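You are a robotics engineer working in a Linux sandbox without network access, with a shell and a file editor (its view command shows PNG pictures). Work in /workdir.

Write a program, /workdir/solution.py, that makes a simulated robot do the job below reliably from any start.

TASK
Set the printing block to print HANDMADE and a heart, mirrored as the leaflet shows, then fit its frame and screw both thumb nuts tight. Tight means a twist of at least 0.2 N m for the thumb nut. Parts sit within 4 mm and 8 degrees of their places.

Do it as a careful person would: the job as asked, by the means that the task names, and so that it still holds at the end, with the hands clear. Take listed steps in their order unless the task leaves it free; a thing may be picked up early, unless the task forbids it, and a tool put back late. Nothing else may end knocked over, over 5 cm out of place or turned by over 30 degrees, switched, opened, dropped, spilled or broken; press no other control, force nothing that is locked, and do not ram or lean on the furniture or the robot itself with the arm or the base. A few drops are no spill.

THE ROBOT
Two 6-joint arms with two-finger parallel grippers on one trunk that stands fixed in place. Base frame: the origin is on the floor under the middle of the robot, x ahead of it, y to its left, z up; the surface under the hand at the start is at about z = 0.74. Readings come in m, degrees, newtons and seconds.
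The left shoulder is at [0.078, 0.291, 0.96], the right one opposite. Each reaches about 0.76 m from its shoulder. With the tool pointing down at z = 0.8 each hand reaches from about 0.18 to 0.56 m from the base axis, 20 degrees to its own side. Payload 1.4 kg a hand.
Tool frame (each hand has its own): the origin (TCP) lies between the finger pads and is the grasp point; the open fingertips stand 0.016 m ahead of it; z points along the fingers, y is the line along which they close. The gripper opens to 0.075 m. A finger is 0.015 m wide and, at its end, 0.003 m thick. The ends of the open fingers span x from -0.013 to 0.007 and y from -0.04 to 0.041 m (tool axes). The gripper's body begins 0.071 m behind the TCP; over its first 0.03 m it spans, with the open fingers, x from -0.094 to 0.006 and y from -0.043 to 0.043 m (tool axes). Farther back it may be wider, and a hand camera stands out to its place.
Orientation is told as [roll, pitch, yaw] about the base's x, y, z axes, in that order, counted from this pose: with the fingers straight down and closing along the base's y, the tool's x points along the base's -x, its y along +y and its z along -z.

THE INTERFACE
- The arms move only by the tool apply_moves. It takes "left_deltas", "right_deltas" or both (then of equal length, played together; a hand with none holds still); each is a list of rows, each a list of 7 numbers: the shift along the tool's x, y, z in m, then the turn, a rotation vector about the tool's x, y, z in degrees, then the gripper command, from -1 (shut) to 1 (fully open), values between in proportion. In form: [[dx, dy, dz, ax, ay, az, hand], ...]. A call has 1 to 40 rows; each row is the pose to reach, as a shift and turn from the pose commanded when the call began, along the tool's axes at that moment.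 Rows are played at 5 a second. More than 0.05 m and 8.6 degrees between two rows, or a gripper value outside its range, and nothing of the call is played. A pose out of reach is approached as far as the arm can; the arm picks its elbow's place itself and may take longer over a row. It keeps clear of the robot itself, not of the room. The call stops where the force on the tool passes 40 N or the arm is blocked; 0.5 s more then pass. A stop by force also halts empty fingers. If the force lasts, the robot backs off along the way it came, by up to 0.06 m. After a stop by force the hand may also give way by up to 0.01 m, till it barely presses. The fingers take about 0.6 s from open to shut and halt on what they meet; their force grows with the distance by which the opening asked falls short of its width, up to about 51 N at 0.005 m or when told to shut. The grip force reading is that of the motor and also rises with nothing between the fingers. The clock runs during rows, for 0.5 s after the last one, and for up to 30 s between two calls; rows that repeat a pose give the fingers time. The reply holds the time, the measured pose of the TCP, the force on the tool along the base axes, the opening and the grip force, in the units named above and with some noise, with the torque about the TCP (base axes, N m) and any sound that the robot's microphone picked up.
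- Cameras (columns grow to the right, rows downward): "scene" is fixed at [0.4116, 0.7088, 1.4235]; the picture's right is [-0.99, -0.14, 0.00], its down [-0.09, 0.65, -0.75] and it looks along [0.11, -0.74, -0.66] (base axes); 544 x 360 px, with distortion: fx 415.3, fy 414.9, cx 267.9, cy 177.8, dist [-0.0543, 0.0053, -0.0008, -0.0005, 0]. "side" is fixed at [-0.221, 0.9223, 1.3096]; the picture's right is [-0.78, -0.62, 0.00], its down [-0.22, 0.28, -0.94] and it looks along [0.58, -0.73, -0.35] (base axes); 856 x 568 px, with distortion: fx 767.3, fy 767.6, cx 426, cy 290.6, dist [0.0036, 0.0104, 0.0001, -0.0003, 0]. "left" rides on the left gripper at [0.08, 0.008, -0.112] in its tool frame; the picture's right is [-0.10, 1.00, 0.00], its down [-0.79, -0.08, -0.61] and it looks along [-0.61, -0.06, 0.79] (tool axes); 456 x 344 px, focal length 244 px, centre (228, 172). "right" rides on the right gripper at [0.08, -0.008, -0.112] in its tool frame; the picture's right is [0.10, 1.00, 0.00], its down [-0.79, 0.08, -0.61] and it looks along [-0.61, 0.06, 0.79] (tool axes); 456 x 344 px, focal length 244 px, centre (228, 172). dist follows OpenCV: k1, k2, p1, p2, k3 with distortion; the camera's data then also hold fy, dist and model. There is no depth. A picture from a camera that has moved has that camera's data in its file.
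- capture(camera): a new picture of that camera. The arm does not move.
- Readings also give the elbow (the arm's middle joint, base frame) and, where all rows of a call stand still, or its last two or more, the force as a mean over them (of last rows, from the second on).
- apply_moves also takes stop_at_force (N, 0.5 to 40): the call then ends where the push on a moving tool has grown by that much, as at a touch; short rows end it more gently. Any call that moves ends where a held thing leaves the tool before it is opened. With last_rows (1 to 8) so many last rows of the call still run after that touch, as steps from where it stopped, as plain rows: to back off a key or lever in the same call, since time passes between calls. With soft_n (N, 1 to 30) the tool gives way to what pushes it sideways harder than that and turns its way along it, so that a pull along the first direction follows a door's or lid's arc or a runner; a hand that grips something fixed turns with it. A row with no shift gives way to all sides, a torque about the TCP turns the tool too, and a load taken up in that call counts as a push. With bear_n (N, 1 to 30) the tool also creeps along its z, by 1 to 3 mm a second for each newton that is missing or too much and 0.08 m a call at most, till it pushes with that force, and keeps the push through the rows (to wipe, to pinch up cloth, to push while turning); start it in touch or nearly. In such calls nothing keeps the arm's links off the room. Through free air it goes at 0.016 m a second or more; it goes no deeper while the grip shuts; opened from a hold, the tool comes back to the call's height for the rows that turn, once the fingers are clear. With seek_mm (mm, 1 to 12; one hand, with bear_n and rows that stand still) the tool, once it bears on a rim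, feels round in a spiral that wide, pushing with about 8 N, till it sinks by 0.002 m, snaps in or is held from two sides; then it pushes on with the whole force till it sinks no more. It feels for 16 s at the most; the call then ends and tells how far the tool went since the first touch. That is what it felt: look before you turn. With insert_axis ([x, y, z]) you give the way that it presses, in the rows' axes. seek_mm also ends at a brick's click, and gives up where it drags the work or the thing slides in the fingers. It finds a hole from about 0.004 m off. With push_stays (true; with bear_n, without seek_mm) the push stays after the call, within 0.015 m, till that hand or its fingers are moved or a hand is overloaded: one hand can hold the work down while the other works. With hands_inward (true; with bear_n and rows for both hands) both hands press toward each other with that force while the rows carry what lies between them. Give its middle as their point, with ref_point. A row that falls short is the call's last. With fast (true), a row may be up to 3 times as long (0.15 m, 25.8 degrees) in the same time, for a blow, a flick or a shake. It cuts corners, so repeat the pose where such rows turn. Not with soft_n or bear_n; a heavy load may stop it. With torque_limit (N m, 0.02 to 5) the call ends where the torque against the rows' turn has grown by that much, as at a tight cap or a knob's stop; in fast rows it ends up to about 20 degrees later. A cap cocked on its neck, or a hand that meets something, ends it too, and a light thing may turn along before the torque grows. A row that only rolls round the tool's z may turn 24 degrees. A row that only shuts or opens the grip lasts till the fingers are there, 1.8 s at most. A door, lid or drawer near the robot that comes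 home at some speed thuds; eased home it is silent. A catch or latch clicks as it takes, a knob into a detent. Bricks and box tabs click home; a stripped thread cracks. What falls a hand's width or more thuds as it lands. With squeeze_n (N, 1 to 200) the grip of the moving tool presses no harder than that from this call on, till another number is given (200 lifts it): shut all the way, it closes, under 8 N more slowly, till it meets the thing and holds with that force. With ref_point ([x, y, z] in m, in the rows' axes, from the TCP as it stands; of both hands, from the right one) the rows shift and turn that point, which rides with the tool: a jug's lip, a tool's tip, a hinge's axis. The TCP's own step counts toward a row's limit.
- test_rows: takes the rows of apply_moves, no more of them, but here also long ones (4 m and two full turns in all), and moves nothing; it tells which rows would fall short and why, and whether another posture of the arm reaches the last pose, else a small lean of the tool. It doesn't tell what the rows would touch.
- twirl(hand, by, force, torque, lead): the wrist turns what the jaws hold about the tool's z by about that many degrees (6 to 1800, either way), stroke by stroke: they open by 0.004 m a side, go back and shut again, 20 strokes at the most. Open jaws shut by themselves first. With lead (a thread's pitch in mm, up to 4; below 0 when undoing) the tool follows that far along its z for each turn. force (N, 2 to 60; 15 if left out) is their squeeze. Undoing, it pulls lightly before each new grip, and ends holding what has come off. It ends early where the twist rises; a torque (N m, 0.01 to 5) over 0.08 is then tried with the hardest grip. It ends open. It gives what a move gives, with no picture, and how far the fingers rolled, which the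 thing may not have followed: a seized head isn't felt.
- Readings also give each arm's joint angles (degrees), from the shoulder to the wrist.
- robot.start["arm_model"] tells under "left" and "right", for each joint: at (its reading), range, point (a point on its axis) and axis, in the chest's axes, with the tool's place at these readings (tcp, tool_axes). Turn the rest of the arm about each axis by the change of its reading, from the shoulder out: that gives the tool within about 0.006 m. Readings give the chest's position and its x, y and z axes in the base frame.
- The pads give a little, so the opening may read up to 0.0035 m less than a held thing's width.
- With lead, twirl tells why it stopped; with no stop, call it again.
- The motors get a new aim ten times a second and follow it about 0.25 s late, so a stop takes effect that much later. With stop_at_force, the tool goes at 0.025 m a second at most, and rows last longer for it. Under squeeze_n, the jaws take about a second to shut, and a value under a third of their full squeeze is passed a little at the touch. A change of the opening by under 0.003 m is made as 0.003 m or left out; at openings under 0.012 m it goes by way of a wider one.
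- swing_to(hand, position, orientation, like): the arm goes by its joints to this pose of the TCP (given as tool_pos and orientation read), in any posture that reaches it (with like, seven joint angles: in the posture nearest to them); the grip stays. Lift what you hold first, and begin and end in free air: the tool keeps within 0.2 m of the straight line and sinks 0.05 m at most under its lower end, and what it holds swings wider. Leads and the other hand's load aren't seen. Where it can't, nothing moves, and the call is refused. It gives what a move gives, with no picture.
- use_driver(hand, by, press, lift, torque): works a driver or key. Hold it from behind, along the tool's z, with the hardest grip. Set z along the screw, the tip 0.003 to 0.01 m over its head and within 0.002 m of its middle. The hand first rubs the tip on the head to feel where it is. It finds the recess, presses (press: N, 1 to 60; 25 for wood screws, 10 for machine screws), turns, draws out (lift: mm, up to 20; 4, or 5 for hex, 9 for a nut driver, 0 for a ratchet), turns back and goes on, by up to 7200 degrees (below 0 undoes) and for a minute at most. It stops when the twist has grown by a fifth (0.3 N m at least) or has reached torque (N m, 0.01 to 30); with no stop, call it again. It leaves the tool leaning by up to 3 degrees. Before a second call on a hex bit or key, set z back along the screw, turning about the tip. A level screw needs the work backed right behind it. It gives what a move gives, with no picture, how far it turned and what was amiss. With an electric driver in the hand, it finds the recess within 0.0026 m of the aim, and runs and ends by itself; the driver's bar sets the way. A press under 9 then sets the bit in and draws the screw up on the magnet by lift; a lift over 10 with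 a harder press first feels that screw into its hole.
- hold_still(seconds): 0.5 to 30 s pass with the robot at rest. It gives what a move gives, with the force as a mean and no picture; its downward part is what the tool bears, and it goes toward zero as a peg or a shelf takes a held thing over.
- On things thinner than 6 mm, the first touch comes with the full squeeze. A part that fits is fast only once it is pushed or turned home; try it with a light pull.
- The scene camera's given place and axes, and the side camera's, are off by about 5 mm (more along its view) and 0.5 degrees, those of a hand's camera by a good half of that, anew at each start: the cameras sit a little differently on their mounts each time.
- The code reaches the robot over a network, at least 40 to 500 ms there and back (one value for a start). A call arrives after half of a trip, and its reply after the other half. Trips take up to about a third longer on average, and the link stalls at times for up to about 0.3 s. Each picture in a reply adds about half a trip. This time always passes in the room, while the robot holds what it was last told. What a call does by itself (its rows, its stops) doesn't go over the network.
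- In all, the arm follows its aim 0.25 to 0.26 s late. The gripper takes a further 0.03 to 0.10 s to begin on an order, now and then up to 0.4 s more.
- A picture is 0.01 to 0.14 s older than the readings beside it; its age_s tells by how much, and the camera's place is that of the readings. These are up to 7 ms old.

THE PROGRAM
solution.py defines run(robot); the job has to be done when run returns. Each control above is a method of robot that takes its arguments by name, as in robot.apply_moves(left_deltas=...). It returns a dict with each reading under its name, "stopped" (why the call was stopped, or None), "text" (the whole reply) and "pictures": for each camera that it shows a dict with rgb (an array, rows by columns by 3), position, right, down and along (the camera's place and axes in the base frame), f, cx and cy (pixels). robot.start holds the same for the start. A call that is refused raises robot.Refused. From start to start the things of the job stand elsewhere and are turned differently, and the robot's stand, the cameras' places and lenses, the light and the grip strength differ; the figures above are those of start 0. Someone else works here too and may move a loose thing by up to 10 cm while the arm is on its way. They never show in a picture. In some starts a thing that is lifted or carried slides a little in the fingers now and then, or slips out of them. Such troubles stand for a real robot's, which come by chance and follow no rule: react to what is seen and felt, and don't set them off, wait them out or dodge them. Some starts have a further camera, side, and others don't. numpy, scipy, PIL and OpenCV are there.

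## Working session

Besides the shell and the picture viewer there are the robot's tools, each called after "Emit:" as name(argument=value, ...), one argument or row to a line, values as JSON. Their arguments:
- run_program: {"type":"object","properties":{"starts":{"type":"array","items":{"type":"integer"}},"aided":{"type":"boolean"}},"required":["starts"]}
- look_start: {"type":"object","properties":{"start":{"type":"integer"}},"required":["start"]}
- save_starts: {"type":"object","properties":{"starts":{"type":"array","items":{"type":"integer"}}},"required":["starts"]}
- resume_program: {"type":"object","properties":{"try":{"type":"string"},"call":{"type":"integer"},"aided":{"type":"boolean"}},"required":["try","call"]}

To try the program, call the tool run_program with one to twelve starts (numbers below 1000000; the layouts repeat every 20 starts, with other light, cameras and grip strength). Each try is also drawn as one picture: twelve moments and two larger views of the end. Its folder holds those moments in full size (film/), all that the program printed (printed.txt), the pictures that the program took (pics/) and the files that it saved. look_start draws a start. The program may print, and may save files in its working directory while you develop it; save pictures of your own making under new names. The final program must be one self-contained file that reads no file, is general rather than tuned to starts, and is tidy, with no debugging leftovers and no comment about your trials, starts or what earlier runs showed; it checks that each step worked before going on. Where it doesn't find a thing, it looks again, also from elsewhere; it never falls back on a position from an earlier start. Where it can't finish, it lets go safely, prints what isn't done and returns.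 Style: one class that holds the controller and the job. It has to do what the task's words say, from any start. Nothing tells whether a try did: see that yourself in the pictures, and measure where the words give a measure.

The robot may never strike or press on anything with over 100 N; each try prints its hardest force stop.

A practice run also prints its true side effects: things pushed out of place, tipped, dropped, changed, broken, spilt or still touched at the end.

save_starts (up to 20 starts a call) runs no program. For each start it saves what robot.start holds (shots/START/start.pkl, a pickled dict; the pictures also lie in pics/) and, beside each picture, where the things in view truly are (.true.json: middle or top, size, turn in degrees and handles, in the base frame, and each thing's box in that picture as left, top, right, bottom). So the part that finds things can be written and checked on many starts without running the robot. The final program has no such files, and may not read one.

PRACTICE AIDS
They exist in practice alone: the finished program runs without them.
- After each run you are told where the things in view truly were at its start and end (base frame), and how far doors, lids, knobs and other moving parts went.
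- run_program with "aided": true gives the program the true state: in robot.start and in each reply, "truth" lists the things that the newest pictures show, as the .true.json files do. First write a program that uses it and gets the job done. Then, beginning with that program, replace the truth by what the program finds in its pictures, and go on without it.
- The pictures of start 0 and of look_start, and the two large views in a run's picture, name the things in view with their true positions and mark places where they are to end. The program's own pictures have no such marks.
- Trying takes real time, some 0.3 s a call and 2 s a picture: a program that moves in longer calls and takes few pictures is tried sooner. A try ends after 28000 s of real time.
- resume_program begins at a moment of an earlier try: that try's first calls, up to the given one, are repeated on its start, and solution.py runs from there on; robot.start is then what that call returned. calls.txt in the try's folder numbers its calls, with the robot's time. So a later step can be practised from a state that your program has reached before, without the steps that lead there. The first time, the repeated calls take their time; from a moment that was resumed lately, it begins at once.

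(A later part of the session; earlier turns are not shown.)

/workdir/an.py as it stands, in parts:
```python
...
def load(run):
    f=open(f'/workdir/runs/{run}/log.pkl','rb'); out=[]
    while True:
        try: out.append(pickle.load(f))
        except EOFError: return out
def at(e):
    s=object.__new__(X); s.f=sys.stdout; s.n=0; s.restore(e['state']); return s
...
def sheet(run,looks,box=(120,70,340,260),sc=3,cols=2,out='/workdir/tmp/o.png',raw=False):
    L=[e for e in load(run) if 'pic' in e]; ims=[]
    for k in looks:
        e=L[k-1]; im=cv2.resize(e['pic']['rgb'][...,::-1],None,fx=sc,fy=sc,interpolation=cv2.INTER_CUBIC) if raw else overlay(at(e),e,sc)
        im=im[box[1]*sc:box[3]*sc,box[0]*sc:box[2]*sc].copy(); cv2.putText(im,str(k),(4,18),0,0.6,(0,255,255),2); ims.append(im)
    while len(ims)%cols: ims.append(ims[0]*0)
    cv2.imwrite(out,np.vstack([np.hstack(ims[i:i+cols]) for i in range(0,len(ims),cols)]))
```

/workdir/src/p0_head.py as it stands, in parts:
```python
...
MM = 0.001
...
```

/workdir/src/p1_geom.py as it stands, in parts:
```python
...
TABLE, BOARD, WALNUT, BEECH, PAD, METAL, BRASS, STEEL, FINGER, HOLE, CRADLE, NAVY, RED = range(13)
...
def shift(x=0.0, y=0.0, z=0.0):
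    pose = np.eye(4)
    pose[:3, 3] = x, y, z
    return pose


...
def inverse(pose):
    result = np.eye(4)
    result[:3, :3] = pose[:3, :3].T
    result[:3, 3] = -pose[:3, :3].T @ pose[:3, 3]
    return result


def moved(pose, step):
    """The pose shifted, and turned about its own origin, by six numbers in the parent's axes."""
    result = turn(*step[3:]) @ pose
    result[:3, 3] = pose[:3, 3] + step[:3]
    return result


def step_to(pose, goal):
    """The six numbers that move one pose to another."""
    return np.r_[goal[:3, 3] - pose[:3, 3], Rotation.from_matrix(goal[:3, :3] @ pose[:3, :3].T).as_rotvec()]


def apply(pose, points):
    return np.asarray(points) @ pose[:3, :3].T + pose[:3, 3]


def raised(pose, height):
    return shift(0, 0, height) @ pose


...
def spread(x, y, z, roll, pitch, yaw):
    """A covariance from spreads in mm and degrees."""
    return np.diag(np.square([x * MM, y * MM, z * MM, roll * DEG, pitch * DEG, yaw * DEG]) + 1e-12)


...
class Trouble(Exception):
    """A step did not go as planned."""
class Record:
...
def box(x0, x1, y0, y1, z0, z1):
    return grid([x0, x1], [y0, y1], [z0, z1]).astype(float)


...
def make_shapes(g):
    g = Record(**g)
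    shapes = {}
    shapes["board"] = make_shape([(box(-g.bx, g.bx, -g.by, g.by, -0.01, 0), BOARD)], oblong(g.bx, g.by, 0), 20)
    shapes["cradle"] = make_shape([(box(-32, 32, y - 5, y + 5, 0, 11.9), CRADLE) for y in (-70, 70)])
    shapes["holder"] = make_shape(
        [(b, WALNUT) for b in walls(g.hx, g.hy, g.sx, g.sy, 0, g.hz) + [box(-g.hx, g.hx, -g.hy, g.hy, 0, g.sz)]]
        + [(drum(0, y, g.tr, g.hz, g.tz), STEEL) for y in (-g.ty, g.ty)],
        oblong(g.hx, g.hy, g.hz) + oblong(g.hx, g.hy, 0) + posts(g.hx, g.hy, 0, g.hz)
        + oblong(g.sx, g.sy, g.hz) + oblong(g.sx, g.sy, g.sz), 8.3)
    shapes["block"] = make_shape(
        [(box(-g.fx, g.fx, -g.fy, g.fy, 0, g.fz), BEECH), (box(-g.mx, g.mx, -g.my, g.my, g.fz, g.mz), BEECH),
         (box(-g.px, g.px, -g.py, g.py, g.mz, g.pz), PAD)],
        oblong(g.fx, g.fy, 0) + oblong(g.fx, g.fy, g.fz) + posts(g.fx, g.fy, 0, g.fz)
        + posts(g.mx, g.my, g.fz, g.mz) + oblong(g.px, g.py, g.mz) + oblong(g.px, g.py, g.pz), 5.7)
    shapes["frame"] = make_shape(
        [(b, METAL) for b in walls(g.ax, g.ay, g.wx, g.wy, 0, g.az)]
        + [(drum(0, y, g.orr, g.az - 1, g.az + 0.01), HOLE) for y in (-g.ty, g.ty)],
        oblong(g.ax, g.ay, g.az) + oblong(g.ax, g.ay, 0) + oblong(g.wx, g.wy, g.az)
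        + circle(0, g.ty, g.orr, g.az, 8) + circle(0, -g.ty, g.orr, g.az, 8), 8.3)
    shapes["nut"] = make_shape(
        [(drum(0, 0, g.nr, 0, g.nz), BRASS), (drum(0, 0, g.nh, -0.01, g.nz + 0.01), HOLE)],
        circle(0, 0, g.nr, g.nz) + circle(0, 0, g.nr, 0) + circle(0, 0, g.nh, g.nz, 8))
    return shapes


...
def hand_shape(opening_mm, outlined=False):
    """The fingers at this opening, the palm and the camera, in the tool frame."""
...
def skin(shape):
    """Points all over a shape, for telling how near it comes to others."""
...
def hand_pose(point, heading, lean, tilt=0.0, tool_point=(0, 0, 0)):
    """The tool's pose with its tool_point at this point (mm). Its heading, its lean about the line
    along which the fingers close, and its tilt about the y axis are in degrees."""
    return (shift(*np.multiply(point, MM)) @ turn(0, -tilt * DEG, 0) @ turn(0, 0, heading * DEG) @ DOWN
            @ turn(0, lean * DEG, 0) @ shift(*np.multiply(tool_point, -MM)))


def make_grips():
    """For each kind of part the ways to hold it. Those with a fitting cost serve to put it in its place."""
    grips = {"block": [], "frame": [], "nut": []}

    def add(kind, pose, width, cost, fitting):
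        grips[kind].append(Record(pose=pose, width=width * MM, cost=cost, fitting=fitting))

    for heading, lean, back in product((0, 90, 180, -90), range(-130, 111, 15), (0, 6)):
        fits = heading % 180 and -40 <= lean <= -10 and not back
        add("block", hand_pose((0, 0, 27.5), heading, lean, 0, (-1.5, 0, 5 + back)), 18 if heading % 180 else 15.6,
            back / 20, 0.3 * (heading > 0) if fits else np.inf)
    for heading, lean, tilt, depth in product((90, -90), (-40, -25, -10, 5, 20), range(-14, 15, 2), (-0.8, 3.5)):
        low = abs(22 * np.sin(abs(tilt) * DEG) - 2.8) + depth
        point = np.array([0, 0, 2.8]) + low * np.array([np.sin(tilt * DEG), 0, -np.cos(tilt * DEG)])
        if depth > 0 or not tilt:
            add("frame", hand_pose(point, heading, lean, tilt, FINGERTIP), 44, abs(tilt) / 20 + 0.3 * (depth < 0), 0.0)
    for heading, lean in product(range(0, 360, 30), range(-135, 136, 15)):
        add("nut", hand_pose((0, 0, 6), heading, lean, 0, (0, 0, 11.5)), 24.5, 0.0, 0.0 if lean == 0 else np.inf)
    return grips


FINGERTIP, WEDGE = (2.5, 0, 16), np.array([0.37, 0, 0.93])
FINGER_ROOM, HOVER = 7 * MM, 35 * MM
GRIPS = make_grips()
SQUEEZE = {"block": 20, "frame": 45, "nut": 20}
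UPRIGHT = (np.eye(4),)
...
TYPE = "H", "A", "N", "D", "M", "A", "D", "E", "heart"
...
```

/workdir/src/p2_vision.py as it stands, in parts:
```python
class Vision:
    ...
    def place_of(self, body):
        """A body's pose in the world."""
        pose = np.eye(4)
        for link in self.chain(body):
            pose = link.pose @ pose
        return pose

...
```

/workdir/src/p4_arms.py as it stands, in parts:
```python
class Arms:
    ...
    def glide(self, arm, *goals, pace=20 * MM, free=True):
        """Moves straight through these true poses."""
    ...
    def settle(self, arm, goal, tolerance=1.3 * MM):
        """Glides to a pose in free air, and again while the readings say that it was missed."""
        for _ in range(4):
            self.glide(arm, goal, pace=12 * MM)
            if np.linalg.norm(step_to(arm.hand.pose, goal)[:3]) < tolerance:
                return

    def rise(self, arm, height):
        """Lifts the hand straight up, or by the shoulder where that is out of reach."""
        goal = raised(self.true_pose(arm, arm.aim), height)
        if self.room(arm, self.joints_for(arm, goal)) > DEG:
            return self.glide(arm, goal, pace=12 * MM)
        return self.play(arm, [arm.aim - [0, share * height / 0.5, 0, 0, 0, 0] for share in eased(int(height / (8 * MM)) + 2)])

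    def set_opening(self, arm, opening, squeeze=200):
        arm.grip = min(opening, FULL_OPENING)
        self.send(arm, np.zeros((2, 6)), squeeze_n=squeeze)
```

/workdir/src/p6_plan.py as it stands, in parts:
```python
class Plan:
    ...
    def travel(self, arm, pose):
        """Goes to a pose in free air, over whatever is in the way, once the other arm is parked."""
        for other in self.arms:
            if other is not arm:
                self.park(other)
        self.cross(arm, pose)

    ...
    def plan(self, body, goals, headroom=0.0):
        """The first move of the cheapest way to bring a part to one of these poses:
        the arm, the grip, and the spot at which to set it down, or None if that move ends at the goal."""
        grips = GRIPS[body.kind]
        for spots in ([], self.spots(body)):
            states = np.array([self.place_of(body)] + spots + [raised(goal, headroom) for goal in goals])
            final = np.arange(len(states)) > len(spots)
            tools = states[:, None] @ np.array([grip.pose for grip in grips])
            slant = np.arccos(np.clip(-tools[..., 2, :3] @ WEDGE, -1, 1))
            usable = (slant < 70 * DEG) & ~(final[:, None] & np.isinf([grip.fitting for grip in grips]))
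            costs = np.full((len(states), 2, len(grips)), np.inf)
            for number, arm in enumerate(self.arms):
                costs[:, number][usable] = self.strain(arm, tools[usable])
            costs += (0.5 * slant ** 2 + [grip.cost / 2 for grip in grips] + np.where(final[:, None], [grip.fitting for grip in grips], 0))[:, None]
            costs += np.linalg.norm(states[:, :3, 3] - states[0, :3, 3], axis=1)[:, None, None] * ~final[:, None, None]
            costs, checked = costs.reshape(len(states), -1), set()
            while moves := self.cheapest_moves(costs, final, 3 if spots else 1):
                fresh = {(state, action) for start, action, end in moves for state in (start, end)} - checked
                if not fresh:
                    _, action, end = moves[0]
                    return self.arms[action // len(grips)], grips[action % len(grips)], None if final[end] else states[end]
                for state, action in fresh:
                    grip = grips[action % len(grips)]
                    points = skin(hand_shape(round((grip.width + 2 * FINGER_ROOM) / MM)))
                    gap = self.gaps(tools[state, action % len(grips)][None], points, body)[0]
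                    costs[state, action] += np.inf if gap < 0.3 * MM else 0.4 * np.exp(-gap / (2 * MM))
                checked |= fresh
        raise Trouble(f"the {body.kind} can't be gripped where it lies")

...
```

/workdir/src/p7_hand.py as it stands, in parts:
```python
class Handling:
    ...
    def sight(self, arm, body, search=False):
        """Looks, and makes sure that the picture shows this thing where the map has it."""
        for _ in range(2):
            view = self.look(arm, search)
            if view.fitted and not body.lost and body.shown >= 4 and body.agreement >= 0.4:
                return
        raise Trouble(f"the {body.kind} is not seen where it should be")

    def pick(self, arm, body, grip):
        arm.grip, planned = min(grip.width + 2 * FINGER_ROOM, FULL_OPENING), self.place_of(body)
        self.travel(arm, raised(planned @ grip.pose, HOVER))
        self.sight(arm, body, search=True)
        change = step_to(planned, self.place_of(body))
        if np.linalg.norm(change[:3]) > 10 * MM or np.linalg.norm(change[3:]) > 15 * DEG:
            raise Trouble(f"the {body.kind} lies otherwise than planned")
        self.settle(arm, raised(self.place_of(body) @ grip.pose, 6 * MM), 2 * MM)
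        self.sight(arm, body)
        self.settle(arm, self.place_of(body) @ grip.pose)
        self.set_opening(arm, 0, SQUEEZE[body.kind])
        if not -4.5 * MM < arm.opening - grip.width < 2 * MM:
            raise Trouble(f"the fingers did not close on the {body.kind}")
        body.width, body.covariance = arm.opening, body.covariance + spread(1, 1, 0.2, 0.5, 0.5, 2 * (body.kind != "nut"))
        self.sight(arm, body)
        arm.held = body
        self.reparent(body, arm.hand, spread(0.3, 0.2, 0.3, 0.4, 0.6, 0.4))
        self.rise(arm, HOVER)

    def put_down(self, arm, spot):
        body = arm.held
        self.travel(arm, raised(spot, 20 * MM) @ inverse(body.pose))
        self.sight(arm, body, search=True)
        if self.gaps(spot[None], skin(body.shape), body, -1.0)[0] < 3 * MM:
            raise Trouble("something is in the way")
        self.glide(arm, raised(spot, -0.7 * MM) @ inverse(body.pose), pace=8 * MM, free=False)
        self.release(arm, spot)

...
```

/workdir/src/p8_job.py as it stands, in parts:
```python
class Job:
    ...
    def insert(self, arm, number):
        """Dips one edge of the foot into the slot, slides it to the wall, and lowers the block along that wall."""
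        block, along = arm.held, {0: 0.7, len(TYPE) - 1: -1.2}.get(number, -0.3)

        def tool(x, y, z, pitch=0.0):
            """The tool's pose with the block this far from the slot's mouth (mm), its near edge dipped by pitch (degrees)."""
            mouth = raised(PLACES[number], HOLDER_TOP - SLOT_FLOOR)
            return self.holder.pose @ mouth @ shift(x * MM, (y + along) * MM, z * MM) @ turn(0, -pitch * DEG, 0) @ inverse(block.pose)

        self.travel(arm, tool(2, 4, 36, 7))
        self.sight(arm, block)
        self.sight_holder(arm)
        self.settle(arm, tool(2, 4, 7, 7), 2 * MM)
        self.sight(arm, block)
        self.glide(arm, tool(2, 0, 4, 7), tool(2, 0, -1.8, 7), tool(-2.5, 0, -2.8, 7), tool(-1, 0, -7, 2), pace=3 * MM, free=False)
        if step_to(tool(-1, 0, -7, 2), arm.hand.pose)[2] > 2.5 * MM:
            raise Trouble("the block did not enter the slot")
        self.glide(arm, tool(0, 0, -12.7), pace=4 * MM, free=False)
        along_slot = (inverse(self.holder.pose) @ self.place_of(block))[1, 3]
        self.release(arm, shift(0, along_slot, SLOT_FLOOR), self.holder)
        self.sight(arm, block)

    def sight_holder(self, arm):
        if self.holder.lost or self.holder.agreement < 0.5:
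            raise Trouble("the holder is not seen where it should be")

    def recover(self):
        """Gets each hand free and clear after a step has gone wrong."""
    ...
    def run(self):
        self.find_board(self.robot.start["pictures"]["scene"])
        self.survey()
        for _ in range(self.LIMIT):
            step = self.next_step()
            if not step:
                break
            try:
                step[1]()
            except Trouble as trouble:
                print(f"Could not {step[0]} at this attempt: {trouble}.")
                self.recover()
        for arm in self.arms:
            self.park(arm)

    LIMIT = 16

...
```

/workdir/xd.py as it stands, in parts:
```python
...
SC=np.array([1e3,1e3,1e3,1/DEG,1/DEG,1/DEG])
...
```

```bash
cd /workdir
python3 - <<'E'
def sub(f,a,b):
    s=open(f).read(); assert a in s,(f,a); open(f,'w').write(s.replace(a,b))
f='src/p1_geom.py'
sub(f,"(box(-g.px, g.px, -g.py, g.py, g.mz, g.pz), PAD)],","(box(-g.px, g.px, -g.py, g.py, g.mz, g.pz), PAD), (box(-7, 7, -5.5, 5.5, g.pz, 36), PAD)],")
s=open(f).read()
a=s.index("    for heading, lean, back in product((0, 90, 180, -90)"); b=s.index("    for heading, lean, tilt, depth")
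s=s[:a]+'''    for heading, lean, back in product((0, 90, 180, -90), range(-130, 111, 15), (0, 6)):
        add("block", hand_pose((0, 0, 28), heading, lean, 0, (-1.5, 0, 5 + back)), 18 if heading % 180 else 15.6, 0.1 + back / 20, np.inf)
    for heading, lean in (-90, -40), (-90, -25), (90, -25), (90, -10):
        pose = hand_pose((0, 0, 16.8), heading, lean, 0, FINGERTIP)
        add("block", shift(0, 3.3 * MM - finger_margin(pose)) @ pose, 18, 0.0, 0.3 * (heading > 0))
'''+s[b:]
s=s.replace('''def make_grips():''','''def finger_margin(grip):
    """How far the fingers stay from the side of a block that faces the row set before it."""
    points = apply(grip, skin(hand_shape(18)))
    return points[points[:, 2] < 35 * MM, 1].min() + 7.8 * MM


def make_grips():''')
s=s.replace('SQUEEZE = {"block": 20,','SQUEEZE = {"block": 30,')
open(f,'w').write(s)
sub('src/p6_plan.py',"points = skin(hand_shape(round((grip.width + 2 * FINGER_ROOM) / MM)))","points = np.vstack([skin(hand_shape(round((grip.width + 2 * room) / MM))) for room in (0, FINGER_ROOM)])")
f='src/p7_hand.py'
s=open(f).read()
a=s.index("        self.settle(arm, raised(self.place_of(body) @ grip.pose, 6 * MM)"); b=s.index("    def put_down")
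s=s[:a]+'''        self.settle(arm, self.place_of(body) @ grip.pose)
        before = arm.hand.pose
        self.set_opening(arm, 0, SQUEEZE[body.kind])
        if not -4.5 * MM < arm.opening - grip.width < 2 * MM:
            raise Trouble(f"the fingers did not close on the {body.kind}")
        arm.held, body.width = body, arm.opening
        held = inverse(moved(before, 0.7 * step_to(before, arm.hand.pose))) @ self.place_of(body)
        body.pose, body.parent = shift(0, -apply(held, body.shape.middle)[1]) @ held, arm.hand
        body.covariance = spread(1, 0.7, 1, 1, 1.5, 1)
        self.rise(arm, HOVER)

'''+s[b:]
open(f,'w').write(s)
f='src/p8_job.py'
s=open(f).read()
a=s.index("        self.travel(arm, tool(2, 4, 36, 7))"); b=s.index("        along_slot =")
s=s[:a]+'''        self.travel(arm, tool(2, 5, 38, 10))
        for _ in range(4):
            self.sight(arm, block)
            self.sight_holder(arm)
            if number and finger_margin(inverse(block.pose)) < 0.7 * MM:
                raise Trouble("the fingers would catch the next block")
            self.settle(arm, tool(2.5, 4.5, 9, 15), 2 * MM)
            self.sight(arm, block)
            self.glide(arm, tool(3, 0, 6, 15), tool(3, 0, -0.3, 15), tool(-4, 0, -1.2, 15), tool(-4, 0, -3.2, 9), tool(-3, 0, -8, 4),
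                       pace=4 * MM, free=False)
            if step_to(tool(0, 0, -8, 4), arm.hand.pose)[2] < 3.5 * MM:
                break
            self.glide(arm, tool(0, 1, 10, 4), pace=6 * MM, free=False)
        else:
            raise Trouble("the block did not enter the slot")
        self.glide(arm, tool(0, 0, -12.7), pace=4 * MM, free=False)
'''+s[b:]
s=s.replace("{0: 0.7, len(TYPE) - 1: -1.2}.get(number, -0.3)","{0: 1.5, len(TYPE) - 1: -1.6}.get(number, -0.2)")
s=s.replace('''                self.recover()
''','''                try:
                    self.recover()
                except Trouble:
                    pass
''')
open(f,'w').write(s)
E
python3 build.py xd.py && python3 - <<'E'
exec(open('/workdir/an.py').read())
for g in GRIPS['block'][-4:]: print(g.pose[:3,3]*1e3,apply(g.pose,np.array(FINGERTIP)*MM)*1e3,finger_margin(g.pose))
print(len(skin(hand_shape(18))))
E
```

```text
[-0.   6.5 30.7] [ 0.  -1.8 16.8] 0.0033
[-0.   7.  32.4] [ 0.   2.5 16.8] 0.0033
[-0.   2.6 32.4] [ 0.   7.1 16.8] 0.0033
[-0.   1.4 33. ] [ 0.   1.7 16.8] 0.0033
1704
```

Emit:
run_program(
  starts=[3,1],
  aided=true,
)

```text
start 3: the program ran to its end; ended at 175 s after 75 calls; force stops 0; side effects: none; picture: runs/012_start3/film.png
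truly, at the start (base frame, m): type holder middle [0.474, 0.006, 0.768], turned -88.0 degrees; letter h block middle [0.559, -0.176, 0.766], turned -82.0 degrees; letter a block middle [0.476, 0.252, 0.766], turned -86.0 degrees; letter n block middle [0.548, 0.194, 0.766], turned -91.0 degrees; letter d block middle [0.408, 0.19, 0.766], turned -84.0 degrees; letter m block middle [0.489, -0.178, 0.766], turned -92.0 degrees; letter a block middle [0.491, -0.238, 0.766], turned -85.0 degrees; letter d block middle [0.561, -0.236, 0.766], turned 89.0 degrees; letter e block middle [0.419, -0.18, 0.766], turned 95.0 degrees; heart block middle [0.478, 0.192, 0.766], turned 92.0 degrees; locking frame middle [0.608, 0.01, 0.763], turned -88.0 degrees; thumb nut middle [0.399, 0.048, 0.754], turned -88.0 degrees; thumb nut middle [0.402, -0.04, 0.754], turned -88.0 degrees; letter t block middle [0.407, 0.25, 0.766], turned -94.0 degrees; letter l block middle [0.546, 0.254, 0.766], turned -83.0 degrees; letter k block middle [0.421, -0.24, 0.766], turned -88.0 degrees
truly, at the end (base frame, m): type holder middle [0.473, 0.006, 0.768], turned -89.0 degrees; letter h block middle [0.475, -0.057, 0.778], turned -89.0 degrees; letter a block middle [0.475, -0.041, 0.778], turned -89.0 degrees; letter n block middle [0.548, 0.194, 0.766], turned -91.0 degrees; letter d block middle [0.408, 0.19, 0.766], turned -84.0 degrees; letter m block middle [0.489, -0.178, 0.766], turned -92.0 degrees; letter a block middle [0.491, -0.238, 0.766], turned -85.0 degrees; letter d block middle [0.56, -0.236, 0.766], turned 89.0 degrees; letter e block middle [0.419, -0.18, 0.766], turned 95.0 degrees; heart block middle [0.478, 0.192, 0.766], turned 92.0 degrees; locking frame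 middle [0.608, 0.01, 0.763], turned -88.0 degrees; thumb nut middle [0.399, 0.048, 0.754], turned -88.0 degrees; thumb nut middle [0.402, -0.04, 0.754], turned -88.0 degrees; letter t block middle [0.407, 0.25, 0.766], turned -94.0 degrees; letter k block middle [0.421, -0.24, 0.766], turned -88.0 degrees; letter l block middle [0.546, 0.254, 0.766], turned -83.0 degrees
Could not set the H in place 1 at this attempt: the block can't be gripped where it lies.
Could not set the H in place 1 at this attempt: the block can't be gripped where it lies.
Could not set the H in place 1 at this attempt: the block can't be gripped where it lies.
Could not set the H in place 1 at this attempt: the block can't be gripped where it lies.
Could not set the H in place 1 at this attempt: the block can't be gripped where it lies.
Could not set the H in place 1 at this attempt: the block can't be gripped where it lies.
Could not set the H in place 1 at this attempt: the block can't be gripped where it lies.
Could not set the H in place 1 at this attempt: the block can't be gripped where it lies.
Could not set the H in place 1 at this attempt: the block can't be gripped where it lies.
Could not set the H in place 1 at this attempt: the block can't be gripped where it lies.
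Could not set the H in place 1 at this attempt: the block can't be gripped where it lies.
Could not set the H in place 1 at this attempt: the block can't be gripped where it lies.
Could not set the H in place 1 at this attempt: the block can't be gripped where it lies.
Could not set the H in place 1 at this attempt: the block can't be gripped where it lies.
calls 75 pics 14 cpu 20

start 1: the program ran to its end; ended at 271 s after 149 calls; force stops 0; side effects: none; picture: runs/012_start1/film.png
truly, at the start (base frame, m): type holder middle [0.492, 0.023, 0.768], turned -90.0 degrees; letter h block middle [0.572, -0.161, 0.766], turned -84.0 degrees; letter a block middle [0.501, 0.268, 0.766], turned -88.0 degrees; letter n block middle [0.571, 0.209, 0.766], turned -93.0 degrees; letter d block middle [0.431, 0.208, 0.766], turned -86.0 degrees; letter m block middle [0.502, -0.162, 0.766], turned -94.0 degrees; letter a block middle [0.502, -0.222, 0.766], turned -87.0 degrees; letter d block middle [0.572, -0.221, 0.766], turned 87.0 degrees; letter e block middle [0.432, -0.162, 0.766], turned 93.0 degrees; heart block middle [0.501, 0.208, 0.766], turned 90.0 degrees; locking frame middle [0.627, 0.024, 0.763], turned -90.0 degrees; thumb nut middle [0.418, 0.067, 0.754], turned -90.0 degrees; thumb nut middle [0.419, -0.021, 0.754], turned -90.0 degrees; letter k block middle [0.432, -0.222, 0.766], turned -90.0 degrees; letter t block middle [0.431, 0.268, 0.766], turned -96.0 degrees; letter l block middle [0.571, 0.269, 0.766], turned -85.0 degrees
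truly, at the end (base frame, m): type holder middle [0.492, 0.023, 0.768], turned -90.0 degrees; letter h block middle [0.492, -0.04, 0.778], turned -90.0 degrees; letter a block middle [0.492, -0.025, 0.778], turned -90.0 degrees; letter n block middle [0.434, -0.007, 0.766], turned -110.0 degrees; letter d block middle [0.431, 0.208, 0.766], turned -86.0 degrees; letter m block middle [0.502, -0.162, 0.766], turned -94.0 degrees; letter a block middle [0.502, -0.222, 0.766], turned -87.0 degrees; letter d block middle [0.572, -0.221, 0.766], turned 87.0 degrees; letter e block middle [0.432, -0.162, 0.766], turned 93.0 degrees; heart block middle [0.501, 0.208, 0.766], turned 90.0 degrees; locking frame middle [0.627, 0.024, 0.763], turned -90.0 degrees; thumb nut middle [0.418, 0.067, 0.754], turned -90.0 degrees; thumb nut middle [0.419, -0.021, 0.754], turned -90.0 degrees; letter t block middle [0.431, 0.268, 0.766], turned -96.0 degrees; letter k block middle [0.432, -0.222, 0.766], turned -90.0 degrees; letter l block middle [0.571, 0.269, 0.766], turned -85.0 degrees
Could not set the N in place 3 at this attempt: the block is not seen where it should be.
Could not set the N in place 3 at this attempt: the block is not seen where it should be.
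Could not set the N in place 3 at this attempt: the block is not seen where it should be.
Could not set the N in place 3 at this attempt: the block is not seen where it should be.
Could not set the N in place 3 at this attempt: the block is not seen where it should be.
Could not set the N in place 3 at this attempt: the block is not seen where it should be.
Could not set the N in place 3 at this attempt: the block is not seen where it should be.
Could not set the N in place 3 at this attempt: the block is not seen where it should be.
Could not set the N in place 3 at this attempt: the block is not seen where it should be.
Could not set the N in place 3 at this attempt: the block is not seen where it should be.
Could not set the N in place 3 at this attempt: the block is not seen where it should be.
Could not set the N in place 3 at this attempt: the block is not seen where it should be.
Could not set the N in place 3 at this attempt: the block is not seen where it should be.
Could not set the N in place 3 at this attempt: the block is not seen where it should be.
calls 149 pics 71 cpu 66
```

```bash
cd /workdir; for r in runs/012*; do echo $r; grep -E 'TROUBLE|PLAN|move . (2[5-9]|3[0-9]) .*open 1[67]|END' $r/trace.txt | cut -c1-130; done
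```

```text
runs/012_start1
14 PLAN block H right psi 96 slant 25 None 0.1s
24   move r 27 t62 miss [ 2.   1.8  0.7  0.5 -0.9  0.2] open 17.2 F [-6. -4.  1.]  
28 PLAN block A left psi -87 slant 25 None 0.1s
40   move l 32 t103 miss [ 2.3 -1.6  1.  -0.1 -0.6  0.1] open 17.2 F [ 0. -0.  2.]  
44 PLAN block N left psi -93 slant 25 None 0.1s
53 TROUBLE the block is not seen where it should be
57 PLAN block N left psi -90 slant 25 None 0.1s
60 TROUBLE the block is not seen where it should be
64 PLAN block N left psi -90 slant 25 None 0.1s
67 TROUBLE the block is not seen where it should be
71 PLAN block N left psi -90 slant 25 None 0.1s
74 TROUBLE the block is not seen where it should be
78 PLAN block N left psi -90 slant 25 None 0.1s
81 TROUBLE the block is not seen where it should be
85 PLAN block N left psi -90 slant 25 None 0.1s
88 TROUBLE the block is not seen where it should be
92 PLAN block N left psi -90 slant 25 None 0.1s
95 TROUBLE the block is not seen where it should be
99 PLAN block N left psi -90 slant 26 None 0.1s
102 TROUBLE the block is not seen where it should be
106 PLAN block N left psi -90 slant 25 None 0.1s
109 TROUBLE the block is not seen where it should be
113 PLAN block N left psi -90 slant 25 None 0.1s
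116 TROUBLE the block is not seen where it should be
120 PLAN block N left psi -90 slant 25 None 0.1s
123 TROUBLE the block is not seen where it should be
127 PLAN block N left psi -89 slant 25 None 0.1s
130 TROUBLE the block is not seen where it should be
134 PLAN block N left psi -90 slant 26 None 0.1s
137 TROUBLE the block is not seen where it should be
141 PLAN block N left psi -90 slant 25 None 0.1s
144 TROUBLE the block is not seen where it should be
149 END [('b', None, 44.7, 0.2, 0.0, -0.0, -0.0, 0.0), ('h', None, 0.0, 0.0, 0.0, 0.0, 0.0, 0.0), ('f', None, 135.5, -0.6, 12.0, -
runs/012_start3
14 PLAN block H right psi 97 slant 25 None 0.1s
24   move r 27 t62 miss [ 2.8  1.5  0.7  0.3 -0.4 -0. ] open 17.0 F [-6. -2. -0.]  
28 PLAN block A left psi -86 slant 25 None 0.1s
42   move l 27 t107 miss [ 2.7 -1.7  1.  -0.4 -0.8 -0.1] open 17.2 F [-7.  5.  1.]  
46 TROUBLE the block can't be gripped where it lies
48 TROUBLE the block can't be gripped where it lies
50 TROUBLE the block can't be gripped where it lies
52 TROUBLE the block can't be gripped where it lies
54 TROUBLE the block can't be gripped where it lies
56 TROUBLE the block can't be gripped where it lies
58 TROUBLE the block can't be gripped where it lies
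60 TROUBLE the block can't be gripped where it lies
62 TROUBLE the block can't be gripped where it lies
64 TROUBLE the block can't be gripped where it lies
66 TROUBLE the block can't be gripped where it lies
68 TROUBLE the block can't be gripped where it lies
70 TROUBLE the block can't be gripped where it lies
72 TROUBLE the block can't be gripped where it lies
75 END [('b', None, 45.3, 0.1, 0.0, 0.0, -0.0, 0.1), ('h', None, 0.0, 0.0, 0.0, 0.0, 0.0, 0.0), ('f', None, 135.9, -0.6, 12.0, -0.
```

```bash
cd /workdir && grep -E '^(4[2-6]) ' runs/012_start3/trace.txt | cut -c1-220; grep -E '^(4[4-9]|5[0-9]|60) ' runs/012_start1/trace.txt | cut -c1-220; python3 - <<'E'
exec(open('an.py').read())
L=[e for e in load('012_start3') if 'pic' in e]
for k in range(9,14):
    s=at(L[k]); print(k+1,[(b.letter,step_to(np.eye(4),b.pose)*SC,b.shown,round(b.agreement,2)) for b in s.bodies if b.parent is s.holder])
sheet('012_start3',[10,14,14],box=(120,20,340,230),sc=2,cols=3,out='tmp/a.png')
sheet('012_start1',[15,16,19],box=(120,20,340,230),sc=2,cols=3,out='tmp/b.png')
cv2.imwrite('tmp/o.png',np.vstack([cv2.imread('tmp/a.png'),cv2.imread('tmp/b.png')]))
E
```

```text
42   move l 27 t107 miss [ 2.7 -1.7  1.  -0.4 -0.8 -0.1] open 17.2 F [-7.  5.  1.]  
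43   move l 7 t110 miss [ 0.6 -1.3  1.6 -0.3 -0.2 -0.2] open 17.2 F [-9.  6.  1.]  
44   move l 2 t111 miss [-0.6 -0.4  0.3 -0.1  0.  -0.3] open 31.2 F [ 2. -2.  1.]  
45   move l 6 t113 miss [ 0.7 -0.7  0.5 -0.4 -0.2 -0.2] open 31.2 F [ 0.  1. -2.]  
46 look 14 l True 233 0.91 inn [-0.5  0.2 -0.6  0.3  0.  -0. ] 0.1s  
46 STEP set the H in place 1
46 TROUBLE the block can't be gripped where it lies
44 look 14 l True 182 0.95 inn [ 1.   0.4  0.5  0.2 -0.1  0.1] 0.1s  
44 STEP set the N in place 3
44 PLAN block N left psi -93 slant 25 None 0.1s
45   move l 15 t114 miss [-1.9 -0.7 -4.1  0.2  0.7  0.2] open 31.4 F [ 8. -1.  0.]  
46 look 15 l True 223 0.82 inn [-0.1 -1.5 -1.   0.1  0.2 -0.1] 0.6s  [('block', 'D', 30, 0.43, False)]
47   move l 6 t116 miss [ 0.6 -0.8  1.5  0.1 -0.2 -0.1] open 31.4 F [-10.  -0.   1.]  
48   move l 2 t118 miss [ 0.3 -0.7 -0.4  0.  -0.2 -0.2] open 31.4 F [ 5. -1.  1.]  
49   move l 2 t119 miss [ 3.2 -1.   0.8 -0.1 -0.8 -0.2] open 17.2 F [-11.   0.   1.]  
50   move l 6 t121 miss [ 0.8  0.2  2.  -0.3 -0.5  0. ] open 17.2 F [-3. -1. -2.]  
51   move l 16 t125 miss [ 2.   0.2 -1.8  0.3  0.1  0.2] open 17.2 F [-8.  4.  0.]  
52 look 16 l True 213 0.86 inn [-0.4 -0.3 -0.5  0.1  0.1 -0. ] 0.4s ('held', 24, 0.21, array([-0.2, -0. , -0.1,  0.2,  0.1, -0.1])) [('block', 'N', 24, 0.21, False)]
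53 look 17 l True 212 0.87 inn [ 0.  -0.1  0.   0.  -0.   0. ] 0.4s ('held', 24, 0.25, array([-0.1, -0. , -0.1,  0. ,  0. ,  0. ])) [('block', 'N', 24, 0.25, False)]
53 TROUBLE the block is not seen where it should be
54   move l 6 t129 miss [-0.3  0.6  0.7  0.2  0.1  0.3] open 17.2 F [ 0.  0. -4.]  
55   move l 7 t131 miss [-0.9 -0.4  0.1 -0.3 -0.2 -0.1] open 17.2 F [-3.  2.  1.]  
56 look 18 l True 214 0.79 inn [ 0.1  1.1 -0.5  0.1 -0.1  0. ] 1.0s ('held', 24, 0.21, array([-0.1,  0. , -0. ,  0.1,  0. , -0.1])) [('block', 'N', 24, 0.21, False)]
57 look 19 l True 212 0.81 inn [ 0.1 -0.1  0.1  0.  -0.  -0. ] 0.8s ('held', 24, 0.21, array([-0.1,  0. , -0. ,  0. ,  0. , -0.1])) [('block', 'N', 24, 0.21, False)]
57 STEP set the N in place 3
57 PLAN block N left psi -90 slant 25 None 0.1s
58   move l 3 t135 miss [ 0.7  0.3 -0.1 -0.1 -0.1 -0.1] open 32.3 F [ 1. -1. -3.]  
59 look 20 l True 231 0.76 inn [-0.8 -0.4  0.3 -0.   0.1 -0.1] 0.9s ('held', 38, 0.0, array([0., 0., 0., 0., 0., 0.])) [('block', 'N', 38, 0.0, False)]
60 look 21 l True 224 0.77 inn [ 0.  -0.1  0.2 -0.  -0.   0. ] 0.9s ('held', 38, 0.0, array([0., 0., 0., 0., 0., 0.])) [('block', 'N', 38, 0.0, False)]
60 TROUBLE the block is not seen where it should be
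10 [('H', array([  0.4, -60.8,  12. ,  -0. ,   0. ,   0.1]), 23, 0.78)]
11 [('H', array([  0.4, -60.8,  12. ,  -0. ,  -0. ,   0.1]), 4, 0.5)]
12 [('H', array([  0.3, -61. ,  12. ,   0. ,  -0. ,  -0.6]), 10, 0.8)]
13 [('H', array([  0.3, -61. ,  12. ,   0. ,  -0. ,  -0.6]), 4, 0.0)]
14 [('A', array([  0.3, -49.2,  12. ,  -0. ,  -0. ,  -0. ]), 24, 0.62), ('H', array([  0.4, -60. ,  12. ,  -0. ,   0. ,  -0.3]), 14, 1.0)]
```

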